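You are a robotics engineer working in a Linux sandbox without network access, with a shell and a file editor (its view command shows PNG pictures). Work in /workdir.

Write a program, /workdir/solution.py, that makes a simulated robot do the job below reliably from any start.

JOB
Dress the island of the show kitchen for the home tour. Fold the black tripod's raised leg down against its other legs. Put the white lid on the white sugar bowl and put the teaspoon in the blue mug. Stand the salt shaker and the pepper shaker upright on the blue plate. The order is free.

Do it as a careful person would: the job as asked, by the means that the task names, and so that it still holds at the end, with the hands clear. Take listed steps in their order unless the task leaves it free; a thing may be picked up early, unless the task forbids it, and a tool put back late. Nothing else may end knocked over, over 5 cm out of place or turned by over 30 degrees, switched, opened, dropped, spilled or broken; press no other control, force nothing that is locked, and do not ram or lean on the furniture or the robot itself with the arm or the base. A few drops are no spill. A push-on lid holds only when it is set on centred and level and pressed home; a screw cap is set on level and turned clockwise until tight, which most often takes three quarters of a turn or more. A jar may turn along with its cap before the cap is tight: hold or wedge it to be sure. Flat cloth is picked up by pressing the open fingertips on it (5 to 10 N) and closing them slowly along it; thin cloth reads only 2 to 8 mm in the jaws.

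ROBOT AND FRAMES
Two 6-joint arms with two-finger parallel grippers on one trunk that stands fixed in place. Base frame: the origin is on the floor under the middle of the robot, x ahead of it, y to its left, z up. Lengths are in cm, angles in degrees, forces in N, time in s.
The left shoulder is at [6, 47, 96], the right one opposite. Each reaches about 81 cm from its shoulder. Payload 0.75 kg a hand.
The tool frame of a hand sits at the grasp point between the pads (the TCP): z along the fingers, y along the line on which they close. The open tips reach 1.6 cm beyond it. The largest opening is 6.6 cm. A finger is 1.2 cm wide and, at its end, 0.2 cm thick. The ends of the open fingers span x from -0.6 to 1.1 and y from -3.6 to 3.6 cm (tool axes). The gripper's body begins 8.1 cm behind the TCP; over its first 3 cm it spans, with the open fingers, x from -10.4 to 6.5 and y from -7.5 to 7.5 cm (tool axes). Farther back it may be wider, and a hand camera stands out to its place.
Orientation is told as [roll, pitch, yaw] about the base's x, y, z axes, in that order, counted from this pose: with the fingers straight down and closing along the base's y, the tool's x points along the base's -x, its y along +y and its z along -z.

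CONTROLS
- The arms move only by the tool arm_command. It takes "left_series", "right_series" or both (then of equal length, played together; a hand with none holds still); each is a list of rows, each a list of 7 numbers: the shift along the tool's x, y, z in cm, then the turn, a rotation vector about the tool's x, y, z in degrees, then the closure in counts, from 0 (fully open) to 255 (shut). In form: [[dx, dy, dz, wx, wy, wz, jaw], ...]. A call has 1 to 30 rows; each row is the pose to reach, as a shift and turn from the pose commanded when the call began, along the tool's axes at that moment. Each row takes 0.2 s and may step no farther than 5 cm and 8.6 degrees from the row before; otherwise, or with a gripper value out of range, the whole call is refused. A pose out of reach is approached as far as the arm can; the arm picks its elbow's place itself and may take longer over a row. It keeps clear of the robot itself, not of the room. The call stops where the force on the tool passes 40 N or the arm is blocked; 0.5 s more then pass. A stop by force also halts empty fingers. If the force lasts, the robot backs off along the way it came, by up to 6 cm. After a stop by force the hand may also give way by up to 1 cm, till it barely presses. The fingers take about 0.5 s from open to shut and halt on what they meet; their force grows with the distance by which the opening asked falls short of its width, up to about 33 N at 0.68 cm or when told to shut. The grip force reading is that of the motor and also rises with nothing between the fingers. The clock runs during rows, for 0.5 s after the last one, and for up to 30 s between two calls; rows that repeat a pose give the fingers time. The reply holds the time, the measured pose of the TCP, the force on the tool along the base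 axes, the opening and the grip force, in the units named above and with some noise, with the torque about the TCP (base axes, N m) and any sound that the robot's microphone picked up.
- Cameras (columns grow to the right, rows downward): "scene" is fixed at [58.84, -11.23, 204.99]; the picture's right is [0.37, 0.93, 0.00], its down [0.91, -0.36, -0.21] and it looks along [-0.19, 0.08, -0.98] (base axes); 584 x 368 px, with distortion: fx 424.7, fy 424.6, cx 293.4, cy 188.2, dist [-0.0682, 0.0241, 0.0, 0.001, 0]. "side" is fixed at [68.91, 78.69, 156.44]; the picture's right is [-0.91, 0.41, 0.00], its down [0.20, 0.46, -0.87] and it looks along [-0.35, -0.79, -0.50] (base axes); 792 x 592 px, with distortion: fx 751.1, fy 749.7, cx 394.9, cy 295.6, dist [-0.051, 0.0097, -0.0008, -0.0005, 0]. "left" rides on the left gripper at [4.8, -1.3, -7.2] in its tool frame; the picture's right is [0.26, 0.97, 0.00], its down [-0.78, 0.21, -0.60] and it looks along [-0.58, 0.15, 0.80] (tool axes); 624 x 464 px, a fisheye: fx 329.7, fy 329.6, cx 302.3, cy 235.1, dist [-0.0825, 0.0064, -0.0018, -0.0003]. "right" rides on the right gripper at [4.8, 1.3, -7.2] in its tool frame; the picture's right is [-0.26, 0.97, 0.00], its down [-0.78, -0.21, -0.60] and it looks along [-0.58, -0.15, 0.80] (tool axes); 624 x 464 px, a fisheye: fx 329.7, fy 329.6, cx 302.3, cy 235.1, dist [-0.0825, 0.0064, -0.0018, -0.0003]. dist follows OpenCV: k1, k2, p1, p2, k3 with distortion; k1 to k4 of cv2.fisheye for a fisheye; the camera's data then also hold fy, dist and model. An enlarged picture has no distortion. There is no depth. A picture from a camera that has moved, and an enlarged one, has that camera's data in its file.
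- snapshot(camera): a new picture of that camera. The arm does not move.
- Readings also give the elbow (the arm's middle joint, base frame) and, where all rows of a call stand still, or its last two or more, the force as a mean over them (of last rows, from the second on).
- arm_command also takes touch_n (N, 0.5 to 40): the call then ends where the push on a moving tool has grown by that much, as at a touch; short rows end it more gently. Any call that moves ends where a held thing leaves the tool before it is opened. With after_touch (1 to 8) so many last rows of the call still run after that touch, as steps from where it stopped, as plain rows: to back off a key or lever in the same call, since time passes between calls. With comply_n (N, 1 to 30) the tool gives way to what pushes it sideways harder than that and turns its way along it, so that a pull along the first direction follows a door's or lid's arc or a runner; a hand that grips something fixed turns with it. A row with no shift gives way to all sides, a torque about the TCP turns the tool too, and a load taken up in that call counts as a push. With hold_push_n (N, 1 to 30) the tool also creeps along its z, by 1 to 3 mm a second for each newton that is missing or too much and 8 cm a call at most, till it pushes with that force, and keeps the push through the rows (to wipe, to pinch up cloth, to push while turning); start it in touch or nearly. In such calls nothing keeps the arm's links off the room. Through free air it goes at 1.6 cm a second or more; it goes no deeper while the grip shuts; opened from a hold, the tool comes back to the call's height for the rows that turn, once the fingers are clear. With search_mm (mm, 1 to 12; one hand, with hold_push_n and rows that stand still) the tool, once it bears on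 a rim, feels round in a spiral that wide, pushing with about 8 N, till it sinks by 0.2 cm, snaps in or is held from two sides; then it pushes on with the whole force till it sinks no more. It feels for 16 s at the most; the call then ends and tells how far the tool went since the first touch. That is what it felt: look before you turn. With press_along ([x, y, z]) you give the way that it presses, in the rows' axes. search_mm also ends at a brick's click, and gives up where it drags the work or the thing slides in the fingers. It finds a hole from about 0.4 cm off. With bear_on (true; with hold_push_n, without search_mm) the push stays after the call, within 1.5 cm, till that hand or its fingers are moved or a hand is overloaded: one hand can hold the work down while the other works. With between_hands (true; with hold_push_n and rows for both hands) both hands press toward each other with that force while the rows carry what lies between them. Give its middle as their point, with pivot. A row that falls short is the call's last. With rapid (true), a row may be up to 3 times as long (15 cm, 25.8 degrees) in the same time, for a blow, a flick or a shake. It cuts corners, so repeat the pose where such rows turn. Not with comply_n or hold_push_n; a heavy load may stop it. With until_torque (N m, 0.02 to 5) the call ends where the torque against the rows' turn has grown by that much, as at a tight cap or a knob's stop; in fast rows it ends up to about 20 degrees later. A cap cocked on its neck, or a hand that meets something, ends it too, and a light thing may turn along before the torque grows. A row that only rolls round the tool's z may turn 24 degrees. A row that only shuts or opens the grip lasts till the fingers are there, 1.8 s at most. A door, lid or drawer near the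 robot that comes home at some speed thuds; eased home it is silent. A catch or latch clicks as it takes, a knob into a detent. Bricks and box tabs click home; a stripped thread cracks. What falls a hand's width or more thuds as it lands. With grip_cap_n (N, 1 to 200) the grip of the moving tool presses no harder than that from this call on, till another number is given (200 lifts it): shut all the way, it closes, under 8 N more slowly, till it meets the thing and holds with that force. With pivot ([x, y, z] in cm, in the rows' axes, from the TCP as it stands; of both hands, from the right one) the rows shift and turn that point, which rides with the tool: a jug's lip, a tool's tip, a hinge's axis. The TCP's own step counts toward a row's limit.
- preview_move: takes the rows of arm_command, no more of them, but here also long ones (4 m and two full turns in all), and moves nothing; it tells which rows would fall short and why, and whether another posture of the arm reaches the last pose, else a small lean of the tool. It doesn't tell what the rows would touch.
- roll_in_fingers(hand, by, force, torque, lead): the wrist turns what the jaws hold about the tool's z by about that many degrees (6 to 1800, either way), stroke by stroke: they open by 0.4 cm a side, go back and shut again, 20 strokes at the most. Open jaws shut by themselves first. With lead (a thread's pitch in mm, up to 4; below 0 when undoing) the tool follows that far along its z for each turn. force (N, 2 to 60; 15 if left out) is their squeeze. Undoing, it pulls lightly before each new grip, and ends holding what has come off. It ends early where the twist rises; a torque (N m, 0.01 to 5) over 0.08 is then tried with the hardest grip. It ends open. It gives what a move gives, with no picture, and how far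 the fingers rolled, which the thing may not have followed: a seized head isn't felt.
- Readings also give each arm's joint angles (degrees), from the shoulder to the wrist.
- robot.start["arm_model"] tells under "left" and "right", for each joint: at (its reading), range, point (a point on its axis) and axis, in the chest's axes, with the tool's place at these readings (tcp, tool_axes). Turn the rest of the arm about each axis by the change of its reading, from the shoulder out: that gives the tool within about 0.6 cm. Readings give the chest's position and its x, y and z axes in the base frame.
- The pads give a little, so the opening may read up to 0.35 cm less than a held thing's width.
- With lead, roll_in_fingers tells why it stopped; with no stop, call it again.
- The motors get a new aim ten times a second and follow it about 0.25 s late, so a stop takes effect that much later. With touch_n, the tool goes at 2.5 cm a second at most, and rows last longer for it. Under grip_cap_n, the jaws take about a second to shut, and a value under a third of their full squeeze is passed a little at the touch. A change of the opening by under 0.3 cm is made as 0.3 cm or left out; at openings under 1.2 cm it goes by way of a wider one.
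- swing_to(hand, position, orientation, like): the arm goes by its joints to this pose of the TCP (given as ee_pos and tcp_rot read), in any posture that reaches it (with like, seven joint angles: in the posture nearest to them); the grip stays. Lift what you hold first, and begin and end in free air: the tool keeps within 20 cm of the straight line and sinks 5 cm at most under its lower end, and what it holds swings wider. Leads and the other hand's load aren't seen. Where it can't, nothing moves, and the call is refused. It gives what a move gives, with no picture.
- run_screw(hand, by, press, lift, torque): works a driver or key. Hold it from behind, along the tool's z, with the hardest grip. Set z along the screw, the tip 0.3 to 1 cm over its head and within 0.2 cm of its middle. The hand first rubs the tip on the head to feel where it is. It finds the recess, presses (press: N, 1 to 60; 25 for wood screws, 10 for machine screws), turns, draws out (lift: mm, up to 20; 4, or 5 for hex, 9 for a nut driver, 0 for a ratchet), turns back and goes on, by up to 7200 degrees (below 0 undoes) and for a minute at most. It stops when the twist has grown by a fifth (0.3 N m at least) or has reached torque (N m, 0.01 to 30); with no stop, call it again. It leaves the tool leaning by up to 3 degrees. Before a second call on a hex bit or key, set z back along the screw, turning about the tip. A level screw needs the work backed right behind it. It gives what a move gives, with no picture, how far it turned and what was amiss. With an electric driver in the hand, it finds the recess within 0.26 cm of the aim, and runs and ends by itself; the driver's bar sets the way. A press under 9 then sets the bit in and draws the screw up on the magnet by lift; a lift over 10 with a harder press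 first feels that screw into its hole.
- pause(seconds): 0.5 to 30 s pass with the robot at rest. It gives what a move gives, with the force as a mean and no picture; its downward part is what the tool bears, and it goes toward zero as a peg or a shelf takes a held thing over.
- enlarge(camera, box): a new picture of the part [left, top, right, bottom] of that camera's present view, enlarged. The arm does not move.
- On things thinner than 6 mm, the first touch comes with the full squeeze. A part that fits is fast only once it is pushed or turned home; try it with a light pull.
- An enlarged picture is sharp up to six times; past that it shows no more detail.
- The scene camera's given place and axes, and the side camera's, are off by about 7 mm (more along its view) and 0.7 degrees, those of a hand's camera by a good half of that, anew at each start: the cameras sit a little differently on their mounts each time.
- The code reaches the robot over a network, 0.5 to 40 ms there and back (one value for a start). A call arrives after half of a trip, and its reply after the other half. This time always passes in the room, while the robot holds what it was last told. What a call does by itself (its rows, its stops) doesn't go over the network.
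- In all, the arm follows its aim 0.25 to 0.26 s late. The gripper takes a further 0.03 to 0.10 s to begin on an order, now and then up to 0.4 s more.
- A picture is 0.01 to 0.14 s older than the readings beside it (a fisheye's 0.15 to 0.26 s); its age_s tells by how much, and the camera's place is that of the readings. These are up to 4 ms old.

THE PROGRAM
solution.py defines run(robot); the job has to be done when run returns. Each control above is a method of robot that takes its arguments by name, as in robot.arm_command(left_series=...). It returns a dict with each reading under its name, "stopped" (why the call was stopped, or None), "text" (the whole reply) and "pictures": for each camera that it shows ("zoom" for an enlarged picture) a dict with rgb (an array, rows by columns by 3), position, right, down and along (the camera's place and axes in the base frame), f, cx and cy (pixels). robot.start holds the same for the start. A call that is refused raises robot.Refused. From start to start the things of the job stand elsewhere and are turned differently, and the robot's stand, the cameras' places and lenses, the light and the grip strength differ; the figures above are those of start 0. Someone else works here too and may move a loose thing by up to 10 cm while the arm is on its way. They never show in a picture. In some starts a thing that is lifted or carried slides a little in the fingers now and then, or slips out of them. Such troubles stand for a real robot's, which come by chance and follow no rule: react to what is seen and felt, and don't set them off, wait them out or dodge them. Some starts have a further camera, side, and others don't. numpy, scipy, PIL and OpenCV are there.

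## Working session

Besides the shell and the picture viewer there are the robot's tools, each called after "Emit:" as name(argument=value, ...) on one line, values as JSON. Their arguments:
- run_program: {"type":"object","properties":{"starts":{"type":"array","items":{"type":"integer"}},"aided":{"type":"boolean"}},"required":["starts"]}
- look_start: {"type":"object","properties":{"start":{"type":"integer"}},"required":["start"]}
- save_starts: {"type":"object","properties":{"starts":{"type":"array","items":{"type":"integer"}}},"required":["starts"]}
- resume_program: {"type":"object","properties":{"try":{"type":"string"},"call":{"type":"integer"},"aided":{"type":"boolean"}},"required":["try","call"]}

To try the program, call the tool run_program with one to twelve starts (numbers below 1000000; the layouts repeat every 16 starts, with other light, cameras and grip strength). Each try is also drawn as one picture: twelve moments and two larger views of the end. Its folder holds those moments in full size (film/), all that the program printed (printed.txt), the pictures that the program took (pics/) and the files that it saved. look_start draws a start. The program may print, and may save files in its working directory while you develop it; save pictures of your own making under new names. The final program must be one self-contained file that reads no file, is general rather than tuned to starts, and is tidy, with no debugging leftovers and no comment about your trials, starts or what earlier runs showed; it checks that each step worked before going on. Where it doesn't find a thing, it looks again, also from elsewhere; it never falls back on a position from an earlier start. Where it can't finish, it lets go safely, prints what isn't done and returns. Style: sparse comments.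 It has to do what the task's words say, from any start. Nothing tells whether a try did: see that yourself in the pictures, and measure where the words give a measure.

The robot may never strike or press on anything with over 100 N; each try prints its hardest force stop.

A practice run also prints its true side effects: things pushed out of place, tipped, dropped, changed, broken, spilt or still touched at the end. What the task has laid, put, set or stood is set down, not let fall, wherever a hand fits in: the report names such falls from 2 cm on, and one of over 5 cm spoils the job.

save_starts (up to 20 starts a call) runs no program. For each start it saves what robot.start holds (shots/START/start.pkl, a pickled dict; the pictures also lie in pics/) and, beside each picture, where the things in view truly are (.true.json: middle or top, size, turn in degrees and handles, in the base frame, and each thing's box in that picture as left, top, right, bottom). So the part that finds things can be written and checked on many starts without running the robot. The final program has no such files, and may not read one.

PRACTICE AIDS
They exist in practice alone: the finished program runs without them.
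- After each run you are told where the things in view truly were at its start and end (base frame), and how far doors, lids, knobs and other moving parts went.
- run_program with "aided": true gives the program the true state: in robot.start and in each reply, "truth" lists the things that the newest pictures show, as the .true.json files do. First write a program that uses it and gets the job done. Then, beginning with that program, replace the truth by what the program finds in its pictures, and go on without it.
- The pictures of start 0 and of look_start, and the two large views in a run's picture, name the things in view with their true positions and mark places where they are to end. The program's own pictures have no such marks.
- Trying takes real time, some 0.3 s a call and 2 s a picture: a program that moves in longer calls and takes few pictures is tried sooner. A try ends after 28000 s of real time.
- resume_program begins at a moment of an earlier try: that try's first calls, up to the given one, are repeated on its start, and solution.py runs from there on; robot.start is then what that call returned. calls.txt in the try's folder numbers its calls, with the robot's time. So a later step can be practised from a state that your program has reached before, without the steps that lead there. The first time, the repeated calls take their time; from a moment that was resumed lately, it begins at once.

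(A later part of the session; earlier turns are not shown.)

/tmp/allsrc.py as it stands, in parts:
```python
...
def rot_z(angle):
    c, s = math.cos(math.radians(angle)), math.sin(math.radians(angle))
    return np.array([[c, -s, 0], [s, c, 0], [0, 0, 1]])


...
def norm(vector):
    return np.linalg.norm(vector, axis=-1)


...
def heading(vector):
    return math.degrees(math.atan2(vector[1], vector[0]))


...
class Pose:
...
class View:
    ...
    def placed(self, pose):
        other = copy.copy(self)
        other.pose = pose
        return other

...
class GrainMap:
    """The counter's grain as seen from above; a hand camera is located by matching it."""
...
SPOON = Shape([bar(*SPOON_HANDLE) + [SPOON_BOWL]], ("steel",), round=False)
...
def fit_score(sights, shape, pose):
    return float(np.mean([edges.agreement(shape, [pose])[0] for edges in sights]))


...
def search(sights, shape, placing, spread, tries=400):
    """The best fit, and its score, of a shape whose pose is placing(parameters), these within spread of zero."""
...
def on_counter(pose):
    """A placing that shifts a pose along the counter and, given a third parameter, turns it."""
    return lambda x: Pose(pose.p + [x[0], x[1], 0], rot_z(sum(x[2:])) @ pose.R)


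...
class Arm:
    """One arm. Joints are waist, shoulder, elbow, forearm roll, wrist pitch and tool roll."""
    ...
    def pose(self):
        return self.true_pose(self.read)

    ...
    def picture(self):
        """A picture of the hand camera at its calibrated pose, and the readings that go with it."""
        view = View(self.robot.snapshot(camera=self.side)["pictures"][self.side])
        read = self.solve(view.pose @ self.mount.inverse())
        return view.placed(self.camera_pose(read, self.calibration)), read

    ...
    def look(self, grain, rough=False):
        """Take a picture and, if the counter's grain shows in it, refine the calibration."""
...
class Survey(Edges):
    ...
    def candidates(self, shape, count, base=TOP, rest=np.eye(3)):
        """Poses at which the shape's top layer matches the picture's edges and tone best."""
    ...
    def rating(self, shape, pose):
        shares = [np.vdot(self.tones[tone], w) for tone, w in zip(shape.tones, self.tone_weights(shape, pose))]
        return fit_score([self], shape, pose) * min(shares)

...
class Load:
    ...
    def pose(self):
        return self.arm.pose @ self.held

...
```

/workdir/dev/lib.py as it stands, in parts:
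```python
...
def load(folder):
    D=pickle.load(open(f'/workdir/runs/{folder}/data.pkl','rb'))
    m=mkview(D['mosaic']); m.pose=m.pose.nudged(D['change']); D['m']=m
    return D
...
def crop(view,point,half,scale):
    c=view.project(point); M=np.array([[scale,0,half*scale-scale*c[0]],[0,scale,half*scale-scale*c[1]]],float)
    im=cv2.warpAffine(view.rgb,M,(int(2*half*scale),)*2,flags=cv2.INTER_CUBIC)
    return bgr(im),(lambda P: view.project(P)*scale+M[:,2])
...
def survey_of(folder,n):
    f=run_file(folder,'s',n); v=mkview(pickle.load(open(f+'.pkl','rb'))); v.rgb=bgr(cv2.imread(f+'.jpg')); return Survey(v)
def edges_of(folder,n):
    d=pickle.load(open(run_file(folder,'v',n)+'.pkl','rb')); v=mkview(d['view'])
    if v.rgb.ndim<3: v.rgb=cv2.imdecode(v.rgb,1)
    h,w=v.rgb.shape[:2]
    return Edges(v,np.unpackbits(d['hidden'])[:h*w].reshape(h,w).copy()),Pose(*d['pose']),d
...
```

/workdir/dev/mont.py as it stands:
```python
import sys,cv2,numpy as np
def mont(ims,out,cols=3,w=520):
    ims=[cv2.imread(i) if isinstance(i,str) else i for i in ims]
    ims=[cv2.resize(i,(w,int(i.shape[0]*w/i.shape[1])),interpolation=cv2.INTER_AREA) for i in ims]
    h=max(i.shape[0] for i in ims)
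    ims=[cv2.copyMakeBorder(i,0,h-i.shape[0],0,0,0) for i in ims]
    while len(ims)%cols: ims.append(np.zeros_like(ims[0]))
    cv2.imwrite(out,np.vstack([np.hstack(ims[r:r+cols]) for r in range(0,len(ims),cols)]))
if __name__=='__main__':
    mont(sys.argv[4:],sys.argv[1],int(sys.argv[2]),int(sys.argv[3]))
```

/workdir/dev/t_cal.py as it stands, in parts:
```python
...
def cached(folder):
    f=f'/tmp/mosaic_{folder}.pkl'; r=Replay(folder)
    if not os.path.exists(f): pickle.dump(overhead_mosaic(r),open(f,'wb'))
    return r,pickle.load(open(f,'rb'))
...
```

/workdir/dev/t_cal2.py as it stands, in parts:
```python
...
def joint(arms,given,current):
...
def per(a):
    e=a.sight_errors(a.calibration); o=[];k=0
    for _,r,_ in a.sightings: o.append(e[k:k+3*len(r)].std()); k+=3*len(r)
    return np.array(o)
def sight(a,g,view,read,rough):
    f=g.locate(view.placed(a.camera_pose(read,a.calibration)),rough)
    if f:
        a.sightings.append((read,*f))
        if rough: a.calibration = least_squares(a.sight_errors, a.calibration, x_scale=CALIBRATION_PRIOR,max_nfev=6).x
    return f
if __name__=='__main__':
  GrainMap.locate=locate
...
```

View /tmp/m.png

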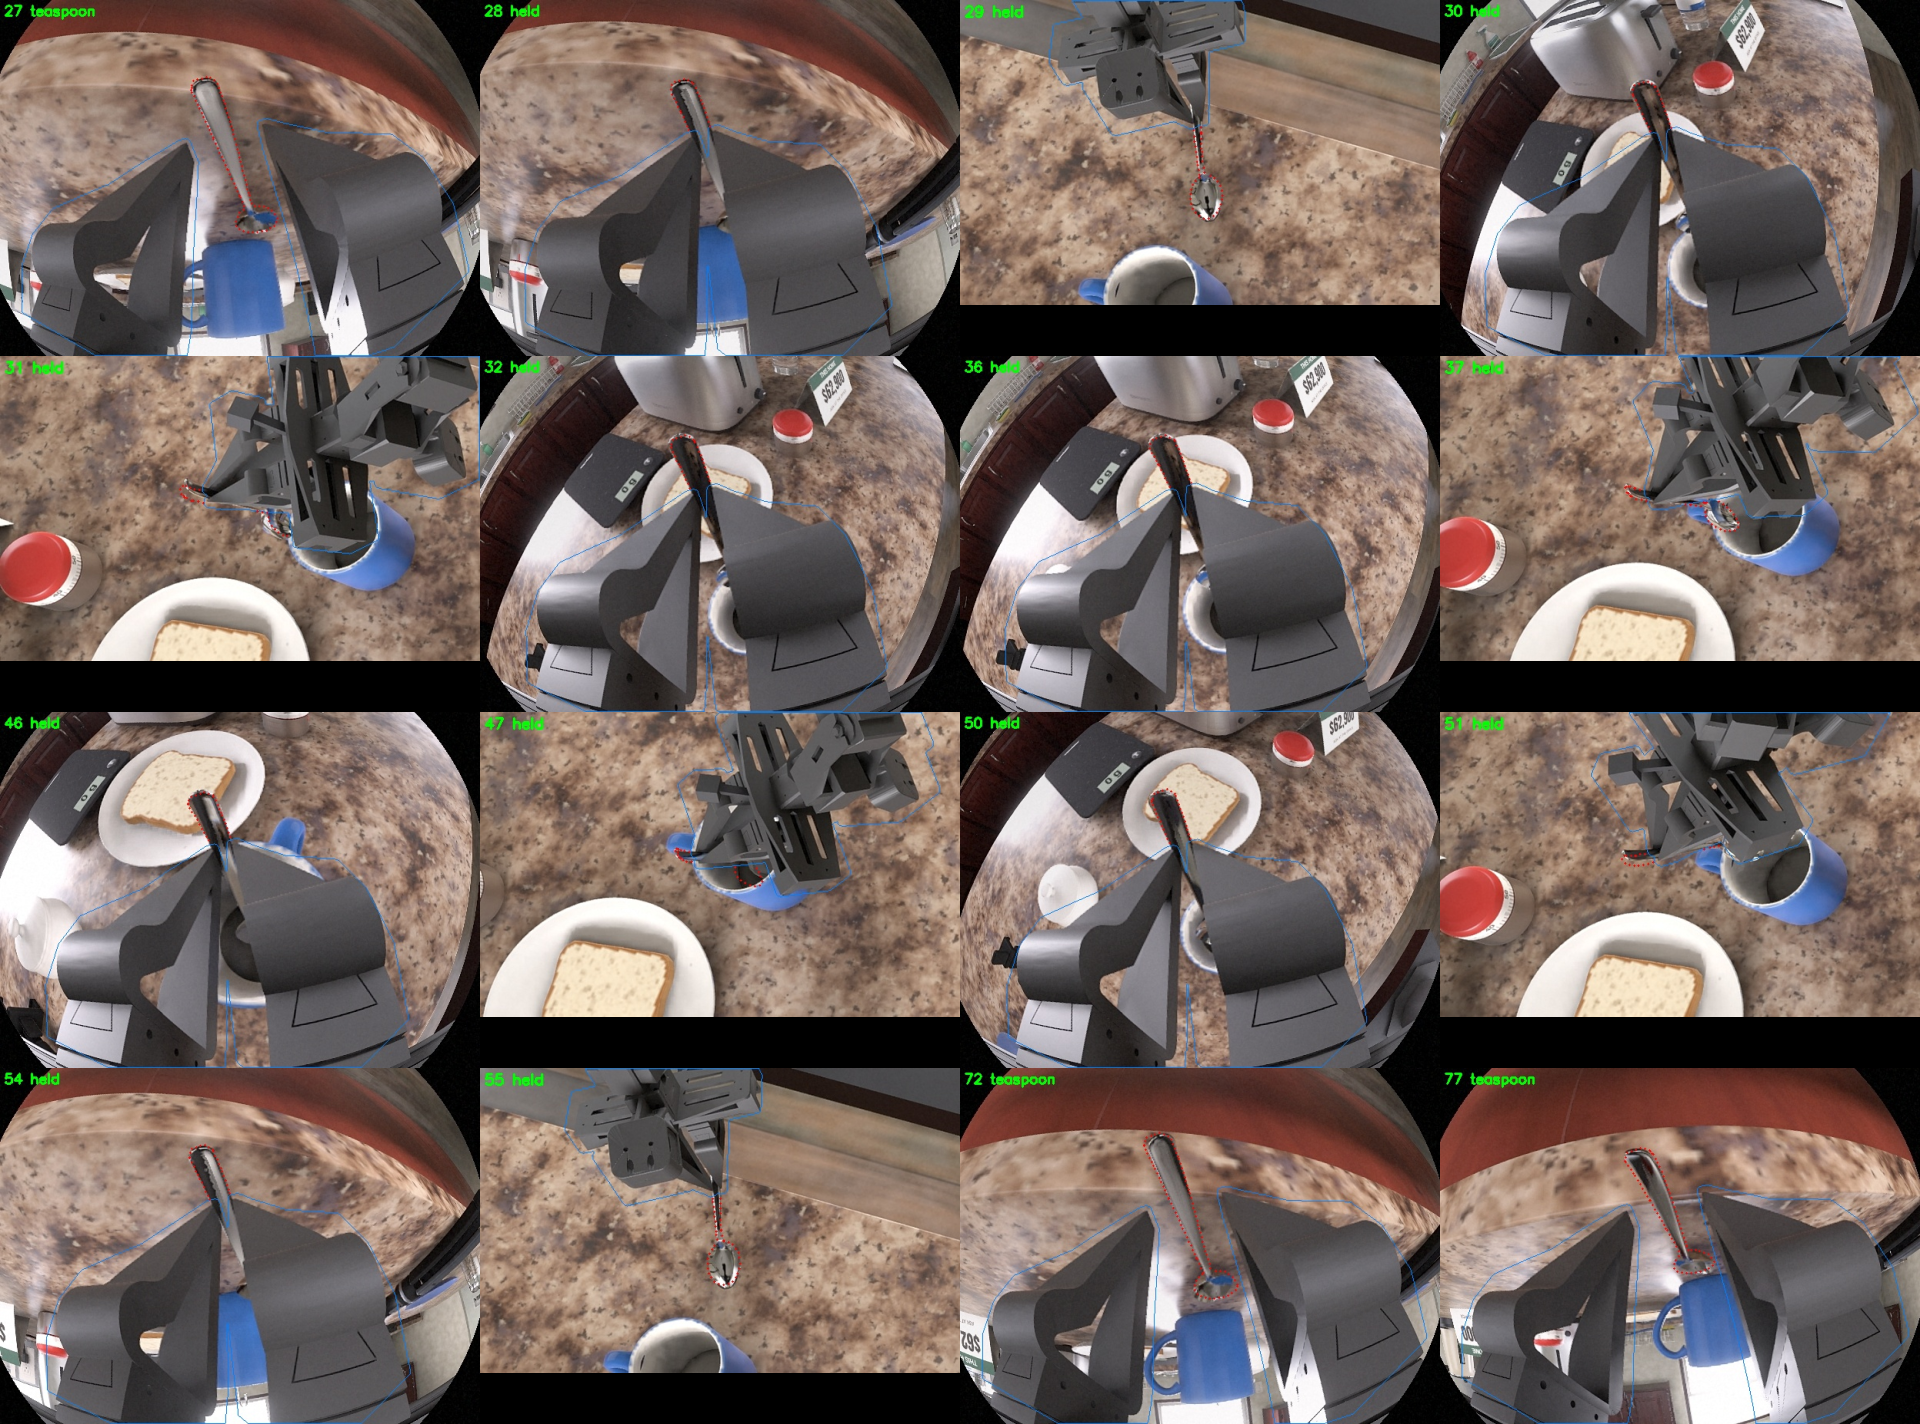

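```bash
cd /workdir; cp -r dev/src dev/src_v14; cat > dev/t_cal4.py <<'E'
from t_cal2 import *
def calibrated(folder):
    f=f'/tmp/cal_{folder}.pkl'
    r,m=cached(folder); arms=[Arm(r,s) for s in ('left','right')]
    P=[(a,*a.picture()) for a in arms for k in range(8)]
    if not os.path.exists(f):
        cur=m.pose
        for rough in (True,False):
            g=GrainMap(m.placed(cur))
            for a in arms: a.sightings=[]
            for a,v,read in P: sight(a,g,v,read,rough)
            cur,x=joint(arms,m.pose,cur)
        pickle.dump((cur,[(a.calibration,a.sightings) for a in arms]),open(f,'wb'))
    cur,c=pickle.load(open(f,'rb'))
    for a,(k,s) in zip(arms,c): a.calibration,a.sightings=k,s
    return r,m.placed(cur),arms
def logged(folder):
    """(number, edges, pose, record) of the hand pictures that were logged, in order, each picture once"""
    out=[];last=None
    for f in sorted(glob.glob(f'/workdir/runs/{folder}/v*.pkl')):
        n=int(f[-7:-4]); d=pickle.load(open(f,'rb'))
        if d['view']['fisheye']:
            if last is None or not np.allclose(last,d['view']['pose'][0],atol=1e-9): out.append(n)
            last=d['view']['pose'][0]
    return out
if __name__=='__main__':
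  for folder in sys.argv[1:]:
    r,m,arms=calibrated(folder); g=GrainMap(m)
    print(folder,[per(a) for a in arms])
    files=[f for f in r.files if f.endswith(('left.png','right.png'))]; ns=logged(folder)
    assert len(files)==len(ns),(len(files),len(ns))
    for f,n in zip(files,ns):
        a=arms[f.endswith('right.png')]; e,pose,d=edges_of(folder,n)
        k=len(a.sightings); old=e.view; e.view=a.look(g)
        if d['tag']=='held' : continue
        sh=getattr(allsrc,d['shape'])
        pl=lambda x: Pose(pose.p+x[:3],rot_z(sum(x[3:]))@pose.R)
        sp=[.5,.5,.5]+[3]*(not sh.round)
        x,s=search([e],sh,pl,sp); e0=copy.copy(e); e0.view=old; x0,s0=search([e0],sh,pl,sp)
        print(n,d['tag'],a.side[0],'grain',len(a.sightings)-k,'new',x,round(s,2),'old',x0,round(s0,2))
E
cd dev; (python t_cal4.py 014_start25 > /tmp/a.txt 2>&1 & python t_cal4.py 014_start18 > /tmp/b.txt 2>&1; wait); cat /tmp/a.txt /tmp/b.txt
```

```text
014_start25 [array([0.32, 0.3 , 0.25, 0.36, 0.39, 0.21, 0.29, 0.31]), array([0.3 , 0.35, 0.27, 0.31, 0.2 , 0.26, 0.24, 0.22])]
5 lid r grain 1 new [ 0.01 -0.    0.  ] 0.92 old [0. 0. 0.] 0.93
7 lid r grain 0 new [-0.01 -0.03  0.02] 0.9 old [0. 0. 0.] 0.9
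8 lid r grain 0 new [-0.05 -0.09  0.03] 0.82 old [-0.06 -0.08  0.03] 0.82
24 teaspoon r grain 1 new [ 0.24  0.09 -0.02 -0.23] 0.55 old [ 0.26  0.11 -0.08 -0.17] 0.53
26 teaspoon r grain 1 new [ 0.31  0.05 -0.15 -0.79] 0.57 old [ 0.6   0.26 -0.24 -0.31] 0.58
27 teaspoon r grain 1 new [ 0.39  0.1  -0.2   0.13] 0.65 old [ 0.12 -0.01 -0.13 -0.11] 0.63
69 teaspoon r grain 1 new [ 0.08  0.04 -0.12  0.48] 0.51 old [ 0.04  0.04 -0.07  0.41] 0.52
71 teaspoon r grain 1 new [-0.2  -0.07  0.15  0.21] 0.51 old [-0.02 -0.    0.03  0.04] 0.51
72 teaspoon r grain 1 new [-0.14 -0.07  0.03  0.14] 0.54 old [0. 0. 0. 0.] 0.54
74 teaspoon r grain 1 new [ 0.09  0.01 -0.01  0.04] 0.53 old [0. 0. 0. 0.] 0.55
76 teaspoon r grain 1 new [ 0.54 -0.05 -0.35 -0.91] 0.45 old [ 0.11 -0.01 -0.09 -0.22] 0.44
77 teaspoon r grain 1 new [-0.   -0.05 -0.13 -0.47] 0.49 old [ 0.2   0.03 -0.18 -0.38] 0.49
79 teaspoon r grain 1 new [ 0.19 -0.03 -0.01  0.03] 0.57 old [-0.27 -0.09  0.12 -0.33] 0.56
81 teaspoon r grain 1 new [-0.22 -0.1  -0.13 -0.09] 0.49 old [-0.   -0.01 -0.02  0.37] 0.49
82 teaspoon r grain 1 new [ 0.3  -0.12 -0.59  0.29] 0.61 old [-0.04 -0.15 -0.55  0.29] 0.59
106 shaker l grain 1 new [-0.01 -0.04  0.05] 0.73 old [-0.02 -0.06  0.04] 0.73
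108 shaker l grain 1 new [ 0.   -0.04  0.03] 0.72 old [ 0.01 -0.02  0.04] 0.72
109 shaker l grain 1 new [-0.01 -0.03  0.03] 0.69 old [-0.02 -0.01  0.04] 0.69
125 shaker l grain 1 new [-0.02 -0.1  -0.03] 0.68 old [0. 0. 0.] 0.68
127 shaker l grain 1 new [ 0.02 -0.    0.01] 0.63 old [0.01 0.01 0.02] 0.63
128 shaker l grain 1 new [0. 0. 0.] 0.63 old [0. 0. 0.] 0.63
014_start18 [array([0.36, 0.24, 0.4 , 0.49, 0.21, 0.26, 0.4 , 0.43]), array([0.46, 0.25, 0.31, 0.43, 0.33, 0.33, 0.28, 0.23])]
5 lid r grain 1 new [-0.03  0.01  0.02] 0.87 old [ 0.01 -0.    0.  ] 0.86
7 lid r grain 1 new [-0.02  0.03  0.01] 0.8 old [0. 0. 0.] 0.81
8 lid r grain 0 new [-0.03  0.01  0.02] 0.8 old [-0.04 -0.01  0.02] 0.8
36 teaspoon r grain 1 new [ 0.3   0.25 -0.13  0.54] 0.77 old [ 0.1   0.05 -0.03  0.47] 0.76
38 teaspoon r grain 1 new [ 0.28  0.25 -0.13  0.23] 0.73 old [ 0.26  0.21 -0.11  0.54] 0.74
39 teaspoon r grain 1 new [ 0.12  0.08 -0.12 -0.07] 0.75 old [ 0.12  0.07 -0.12 -0.09] 0.75
73 teaspoon r grain 1 new [ 0.05  0.05  0.05 -0.82] 0.78 old [ 0.01 -0.    0.   -0.46] 0.77
75 teaspoon r grain 0 new [ 0.01  0.08 -0.09  0.04] 0.8 old [ 0.01  0.07 -0.11 -0.  ] 0.81
76 teaspoon r grain 0 new [-0.01  0.04 -0.13 -0.  ] 0.81 old [-0.    0.03 -0.15 -0.05] 0.81
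96 shaker l grain 1 new [ 0.17  0.14 -0.04] 0.59 old [ 0.11  0.02 -0.  ] 0.58
98 shaker l grain 1 new [ 0.01 -0.    0.  ] 0.65 old [ 0.01 -0.    0.  ] 0.66
99 shaker l grain 1 new [ 0.02  0.03 -0.02] 0.72 old [ 0.02  0.01 -0.02] 0.72
115 shaker l grain 1 new [ 0.05  0.28 -0.06] 0.78 old [ 0.02  0.2  -0.06] 0.79
117 shaker l grain 1 new [-0.01  0.02  0.01] 0.76 old [-0.01  0.    0.01] 0.76
118 shaker l grain 1 new [ 0.01  0.09 -0.04] 0.75 old [ 0.02  0.08 -0.04] 0.75
```

```bash
cd /workdir/dev; cat > /tmp/t.py <<'E'
from lib import *
ims=[]
for f,n,p in (('014_start28',30,(41,-7,92)),('014_start25',105,(52.2,-29.7,101)),('014_start25',68,(52.2,-29.7,101))):
    s=survey_of(f,n); im,pr=crop(s.view,np.array(p,float),110,2.5); ims.append(im)
    if n==30:
        for c in s.candidates(SPOON,8):
            x,_=search([s],SPOON,on_counter(c),[.8,.8,4],tries=200); q=on_counter(c)(x); print(q.p,round(heading(q.R[:,0])),round(s.rating(SPOON,q),2),round(fit_score([s],SPOON,q),2))
import re
L=[l for l in open('/workdir/runs/014_start21/log.txt') if 'SURVEY' in l]
ns=[int(re.search(r'#(\d+)',l)[1]) for l in L]; print([(n,re.search("filled.: ([^,]*)",l)[1],re.search("spoon.: ([^]']*)",l)[1]) for n,l in zip(ns,L)])
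mug=eval(re.search(r"'mug': (\[[^]]*\])",L[-1])[1])
for n in (ns[0],ns[-1]):
    s=survey_of('014_start21',n); ims.append(crop(s.view,np.r_[mug,101],110,2.5)[0])
cv2.imwrite('/tmp/m.png',np.vstack([np.hstack(ims[:3]),np.hstack(ims[3:]+ims[:1])]))
E
PYTHONPATH=. python /tmp/t.py
```

```text
Traceback (most recent call last):
  File "/tmp/t.py", line 1, in <module>
    from lib import *
  File "/workdir/dev/lib.py", line 7, in <module>
    from allsrc import *
  File "/tmp/allsrc.py", line 14, in <module>
    import cv2
ModuleNotFoundError: No module named 'cv2'
```

View /tmp/m.png

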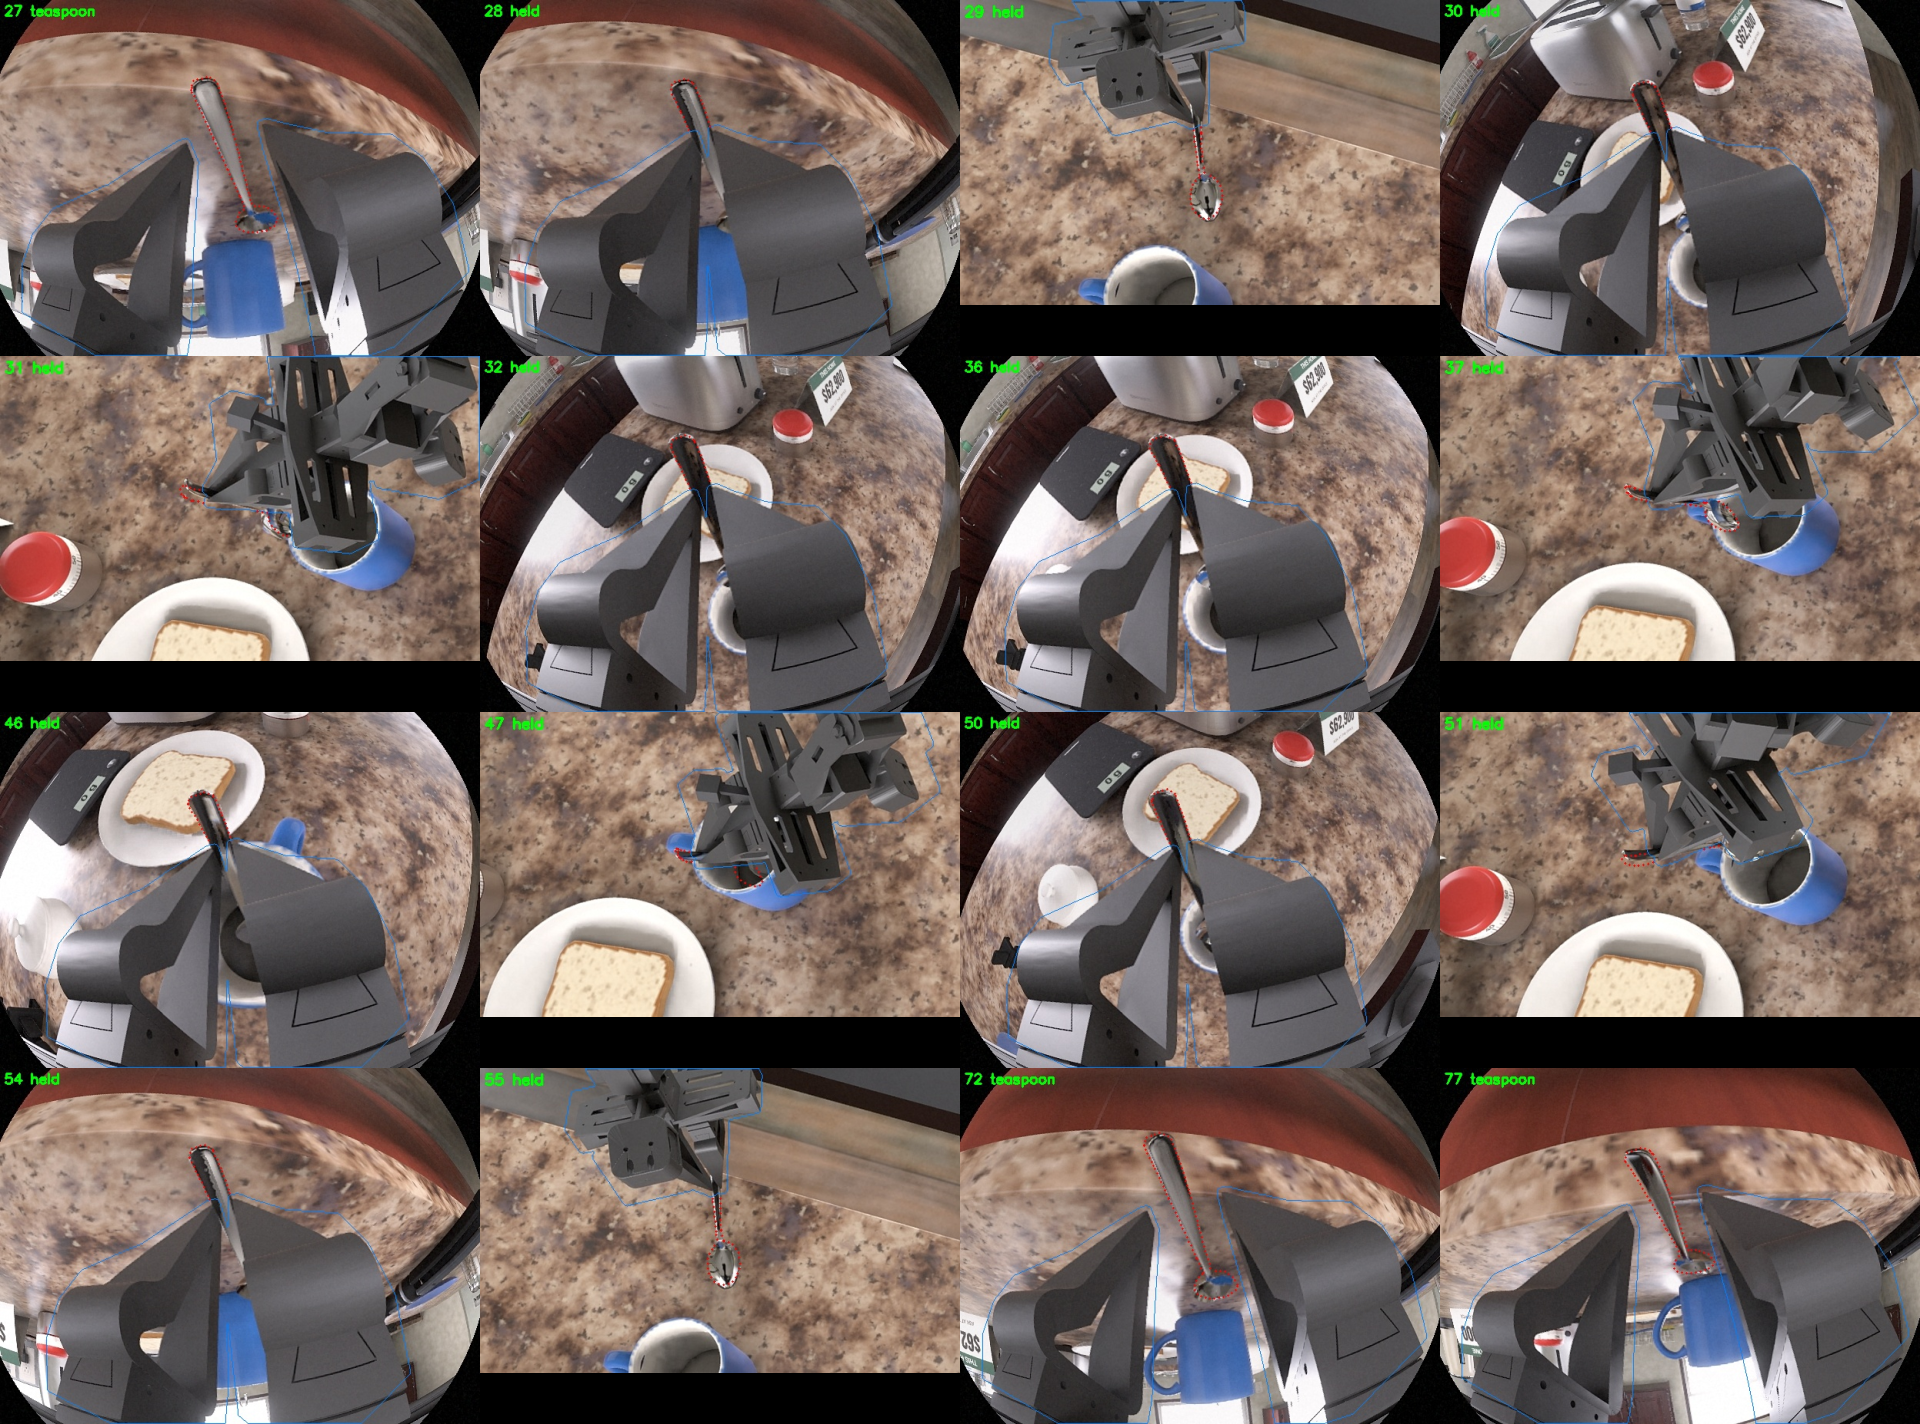

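```bash
cd /workdir/dev; cp /tmp/t.py t_tmp.py; python t_tmp.py
```

```text
[39.15 -5.9  91.5 ] -88 0.22 0.68
[ 74.72 -52.96  91.5 ] 159 0.16 0.42
[ 65.32 -18.77  91.5 ] 3 0.12 0.49
[ 69.45 -14.6   91.5 ] -91 0.1 0.47
[ 56.49 -12.17  91.5 ] -95 0.14 0.39
[63.92 -7.76 91.5 ] 16 0.11 0.49
[ 69.04 -10.96  91.5 ] 105 0.09 0.44
[ 57.09 -14.97  91.5 ] 104 0.08 0.38
[(1, 'False', '[33.14, -43.35'), (4, 'False', '[33.15, -43.36'), (23, 'False', '[33.14, -43.36'), (26, 'np.False_', '[35.69, -49.1'), (47, 'np.False_', 'None, '), (66, 'np.False_', 'None, '), (85, 'np.False_', 'None, ')]
```

View /tmp/m.png

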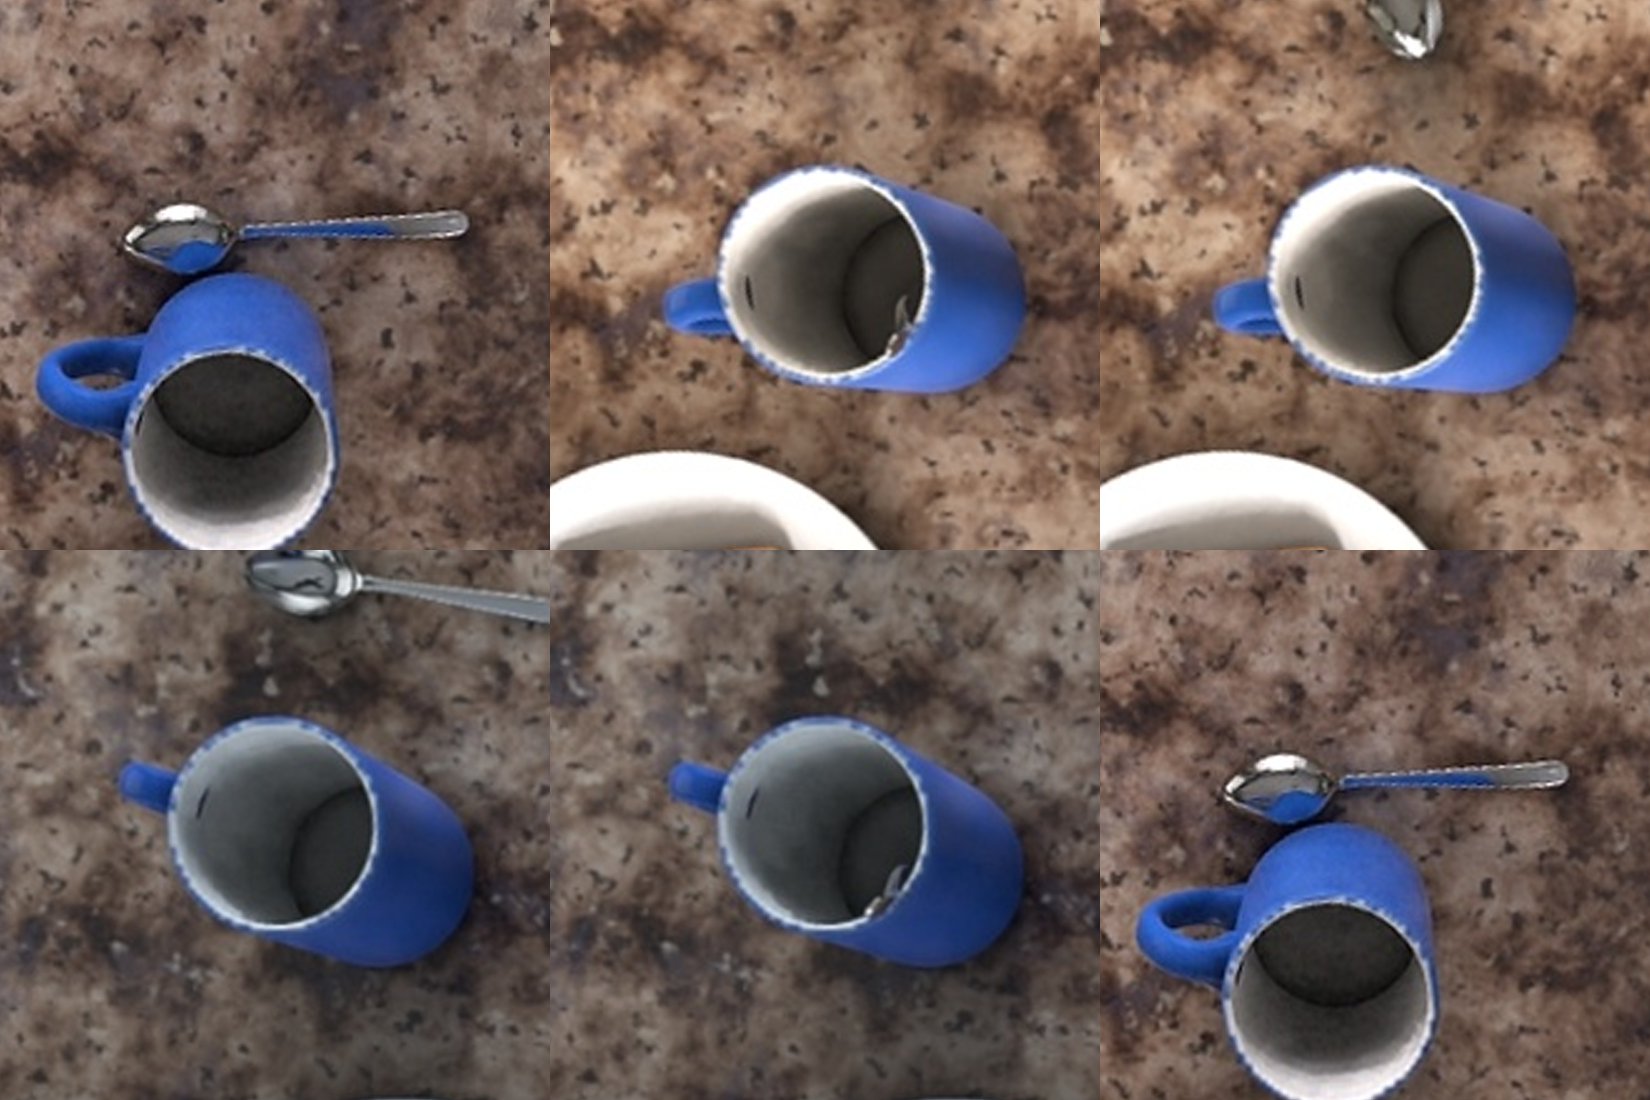

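```bash
cd /workdir; f(){ grep -v "jaw" runs/014_start$1/log.txt | sed -n "$2" | sed 's/SURVEY \(#[0-9]*\).*\(.mug.: [^]]*]\).*\(.filled.*\)/SURVEY \1 \2 \3/' | cut -c1-200 | sed 's/^ *[0-9]*\/ *//'; }; echo == 19;  f 19 '/PLAN shaker/,$p' | grep -v "follow" | head -40; echo == 20; f 20 '/PLAN teaspoon/,/PLAN shaker/p' | grep -v follow | head -16; for s in 20 28; do grep -B3 "left the tool" runs/014_start$s/log.txt | cut -c1-200; done; cat runs/014_start20/printed.txt
```

```text
== 19
466 PLAN shaker plate ('left', np.float64(1.6), 54)
503   confirm shaker #46,47 [0.59 0.63] shift [0.05 0.03] 0.0
506   confirm shaker #48 [0.7] shift [ 0. -0.] 0.0
510   confirm shaker #49 [0.65] shift [-0.   -0.04] 0.0
515   held shaker #50,51 [0.35 0.  ] -> [0.35 0.  ] moved [-0.  0.  0.] turn 0.0 at [45.79 36.42 93.25] axis [ 0. -0.  1.] gap 3.76
515 DELIVER [65.65 29.79 92.1 ] 1.5 18
523   held shaker #52,53 [0.09 0.  ] -> [0.38 0.58] moved [-0.42 -0.22  0.79] turn 20.4 at [65.06 29.65 96.47] axis [0.31 0.17 0.94] gap 3.7
523   SET_DOWN False apart 4.41
523 TROUBLE in plan_delivery no safe way found to set the shaker down
523 TROUBLE in plan_delivery no safe way found to set the shaker down
545 SURVEY #54 'mug': [45.76, -27.39] 'filled': np.True_, 'spoon': None, 'plate': [63.13, 28.34], 'shakers': [[65.33, 29.8, 92.1], [44.97, 45.53, 91.5]]}
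545 PLAN shaker plate ('left', np.float64(0.9), 54)
579   confirm shaker #55,56 [0.8  0.71] shift [0.03 0.11] 0.0
582   confirm shaker #57 [0.81] shift [ 0.04 -0.02] 0.0
585   confirm shaker #58 [0.79] shift [-0.    0.01] 0.0
591   held shaker #59,60 [0.75 0.  ] -> [0.78 0.  ] moved [-0.06 -0.05 -0.01] turn 1.0 at [44.94 45.65 93.03] axis [0.01 0.01 1.  ] gap 3.74
591 DELIVER [60.62 26.89 92.1 ] 0.5 21
599   held shaker #61,62 [0.26 0.  ] -> [0.79 0.  ] moved [-0.25 -0.19 -0.25] turn 0.9 at [60.23 26.6  95.47] axis [ 0.02 -0.    1.  ] gap 3.63
599   confirm plate #63,64 [0.75 0.94] shift [0.01 0.07] 0.0
607   held shaker #65,66 [0.8 0. ] -> [0.82 0.  ] moved [-0.   -0.04  0.01] turn 0.4 at [60.53 26.88 93.13] axis [0.01 0.   1.  ] gap 3.63
607   confirm plate #67,68 [0.65 0.93] shift [-0.   0.1] 0.0
614   held shaker #69,70 [0.71 0.  ] -> [0.82 0.  ] moved [-0.01  0.04 -0.04] turn 4.4 at [60.67 26.84 92.24] axis [-0.  0.  1.] gap 3.63
614   confirm plate #71,72 [0.69 0.94] shift [0.03 0.06] 0.0
614   SET_DOWN True apart 0.16
632 SURVEY #73 'mug': [45.76, -27.39] 'filled': np.True_, 'spoon': None, 'plate': [63.13, 28.34], 'shakers': [[60.73, 26.9, 92.1], [65.33, 29.77, 92.1]]}
632 END 09:35:33 10:02:32
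== 20
346 PLAN teaspoon mug ('right', np.float64(2.0), 35)
383   confirm teaspoon #24,25 [0.64 0.77] shift [0.03 0.  ] 0.4
387   confirm teaspoon #26 [0.73] shift [0. 0.] 0.0
390   confirm teaspoon #27 [0.7] shift [ 0.11 -0.06] 0.1
395   held teaspoon #28,29 [0.25 0.42] -> [0.73 0.46] moved [-0.18 -0.28 -0.47] turn 4.4 at [ 42.73 -32.69  92.86] axis [-0.2   0.98  0.05] gap 0.7
395 DELIVER [ 56.58 -36.73  99.29] 0.9 32
402 TROUBLE in command the right arm stopped: stopped in row 14 (right hand): the held thing left the tool; the commanded pose is now the measured one
402 DELIVER [ 42.83 -32.23  91.7 ] 0.0 14
406 TROUBLE in watch the teaspoon is not between the fingers
426 SURVEY #30 'mug': [55.12, -38.17] 'filled': np.False_, 'spoon': [47.47, -29.25], 'plate': [66.18, 12.0], 'shakers': [[46.8, 7.18, 91.5], [47.75, 26.62, 91.5]]}
426 PLAN teaspoon mug ('right', np.float64(3.1), 24)
479   confirm FAILED teaspoon #31,32 [-0.06  0.02]
531 SURVEY #33 'mug': [55.09, -38.2] 'filled': np.False_, 'spoon': [41.99, -26.16], 'plate': [66.18, 12.0], 'shakers': [[46.8, 7.18, 91.5], [47.72, 26.64, 91.5]]}
531 PLAN teaspoon mug ('right', np.float64(3.1), 24)
564   confirm teaspoon #34,35 [0.63 0.47] shift [ 0.1  -0.13] 1.3
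568   confirm teaspoon #36 [0.72] shift [0.02 0.05] 0.8
 876/ 395    follow r 5 at [ 42.04 -28.6   95.16] err [-0.05 -0.12  0.01] q [ 41  22  88 -31  91 126] F [ 1  1 -8] gap 0.7
 890/ 395   held teaspoon #28,29 [0.25 0.42] -> [0.73 0.46] moved [-0.18 -0.28 -0.47] turn 4.4 at [ 42.73 -32.69  92.86] axis [-0.2   0.98  0.05] gap 0.7
 891/ 395 DELIVER [ 56.58 -36.73  99.29] 0.9 32
 897/ 402 TROUBLE in command the right arm stopped: stopped in row 14 (right hand): the held thing left the tool; the commanded pose is now the measured one
 674/ 377    follow r 5 at [ 31.15 -15.73  94.99] err [-0.03 -0.06 -0.26] q [ 45  -5 124  27  31 -44] F [ -1  -1 -10] gap 0.69
 692/ 377   held teaspoon #28,29 [0.64 0.53] -> [0.68 0.69] moved [-0.15 -0.15  0.41] turn 4.8 at [ 32.36 -12.36  93.42] axis [-0.34 -0.94 -0.06] gap 0.69
 695/ 377 DELIVER [43.98 -8.42 99.7 ] 2.4 49
 705/ 388 TROUBLE in command the right arm stopped: stopped in row 9 (right hand): the held thing left the tool; the commanded pose is now the measured one
Trying to put the teaspoon in the mug: the right arm stopped: stopped in row 14 (right hand): the held thing left the tool; the commanded pose is now the measured one
Going on although the teaspoon is not between the fingers
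Trying to put the teaspoon in the mug: the teaspoon is not where it was
The island is dressed.
```

```bash
cd /workdir; for d in runs/01[1-4]_*; do echo -n "$d: "; grep -h "held \(lid\|shaker\)" $d/log.txt 2>/dev/null | python -c "
import sys,re,numpy as np
for l in sys.stdin:
    m=re.search(r'held (\w+) (#\S+).*moved \[([^]]*)\] turn (\S+).*gap (\S+)',l)
    if m:
        v=np.array(m[3].split(),float)
        if np.linalg.norm(v)>0.35 or float(m[4])>5: print(m[1],m[2],v,m[4],m[5],end=' | ')
print()"; done
```

```text
runs/011_start4: 
runs/012_start5: 
runs/013_start16: shaker #72,73 [ 0.34  0.24 -0.03] 4.8 3.77 | 
runs/013_start24: shaker #88,89 [-0.02 -0.02 -0.01] 5.2 3.74 | 
runs/014_start17: shaker #54,55 [ 0.03 -0.4  -2.28] 1.4 3.55 | 
runs/014_start18: shaker #106,107 [-0.04  0.02 -0.01] 5.6 3.76 | 
runs/014_start19: shaker #52,53 [-0.42 -0.22  0.79] 20.4 3.7 | shaker #61,62 [-0.25 -0.19 -0.25] 0.9 3.63 | 
runs/014_start20: 
runs/014_start21: 
runs/014_start22: shaker #49,50 [0.37 1.31 0.  ] 9.5 3.73 | shaker #51,52 [-0.36 -1.3   0.23] 9.9 3.73 | 
runs/014_start23: lid #11,12 [-0.17 -0.05 -0.5 ] 9.7 1.82 | 
runs/014_start25: shaker #131,132 [-0.05  0.65 -0.27] 4.6 3.65 | 
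runs/014_start26: shaker #83,84 [ 0.02  0.02 -0.55] 1.9 3.74 | 
runs/014_start27: 
runs/014_start28: 
runs/014_start29: 
```

```bash
cd /workdir/runs; python ../dev/mont.py /tmp/m.png 4 480 014_start19/v0{49,50,51,52,53,59,61}.jpg 014_start22/v0{47,49,50,51}.jpg 014_start17/v0{52,54,55}.jpg 014_start25/v1{29,31}.jpg; grep -A12 "#52,53" 014_start19/log.txt | cut -c1-160 | head -12
```

```text
1324/ 523   held shaker #52,53 [0.09 0.  ] -> [0.38 0.58] moved [-0.42 -0.22  0.79] turn 20.4 at [65.06 29.65 96.47] axis [0.31 0.17 0.94] gap 3.7
1324/ 523   SET_DOWN False apart 4.41
1326/ 523 TROUBLE in plan_delivery no safe way found to set the shaker down
1327/ 523 TROUBLE in plan_delivery no safe way found to set the shaker down
1332/ 529    follow l 6 at [65.41 29.6  98.01] err [-0.03  0.03  0.06] q [-28  37  65  52  58 -83] F [ 2 -2  4] gap 3.7
1333/ 530    jaw 4.2 -> 4.2 0.1
1334/ 531    jaw 5.6 -> 5.6 0.0
1336/ 534    follow l 8 at [ 62.05  27.54 101.21] err [ 0.1  -0.08  0.25] q [-32  31  69  52  62 -85] F [ 17 -10  -2] gap 5.6
1337/ 536    follow l 8 at [ 58.57  25.66 104.3 ] err [0.01 0.11 0.11] q [-36  26  71  51  67 -85] F [ 19 -12   1] gap 5.6
1343/ 545    follow l 35 at [ 22.97  64.07 118.01] err [-0.03  0.07  0.01] q [ 45 -18  85  -1 113  -2] F [9 8 8] gap 5.6
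1447/ 545 SURVEY #54 {'tripod': [40.04, 9.73], 'opening': 4, 'lid': None, 'bowl': [58.48, -4.51], 'covered': True, 'mug': [45.76, -27.39], 'filled': np.True_, '
1455/ 545 PLAN shaker plate ('left', np.float64(0.9), 54)
```

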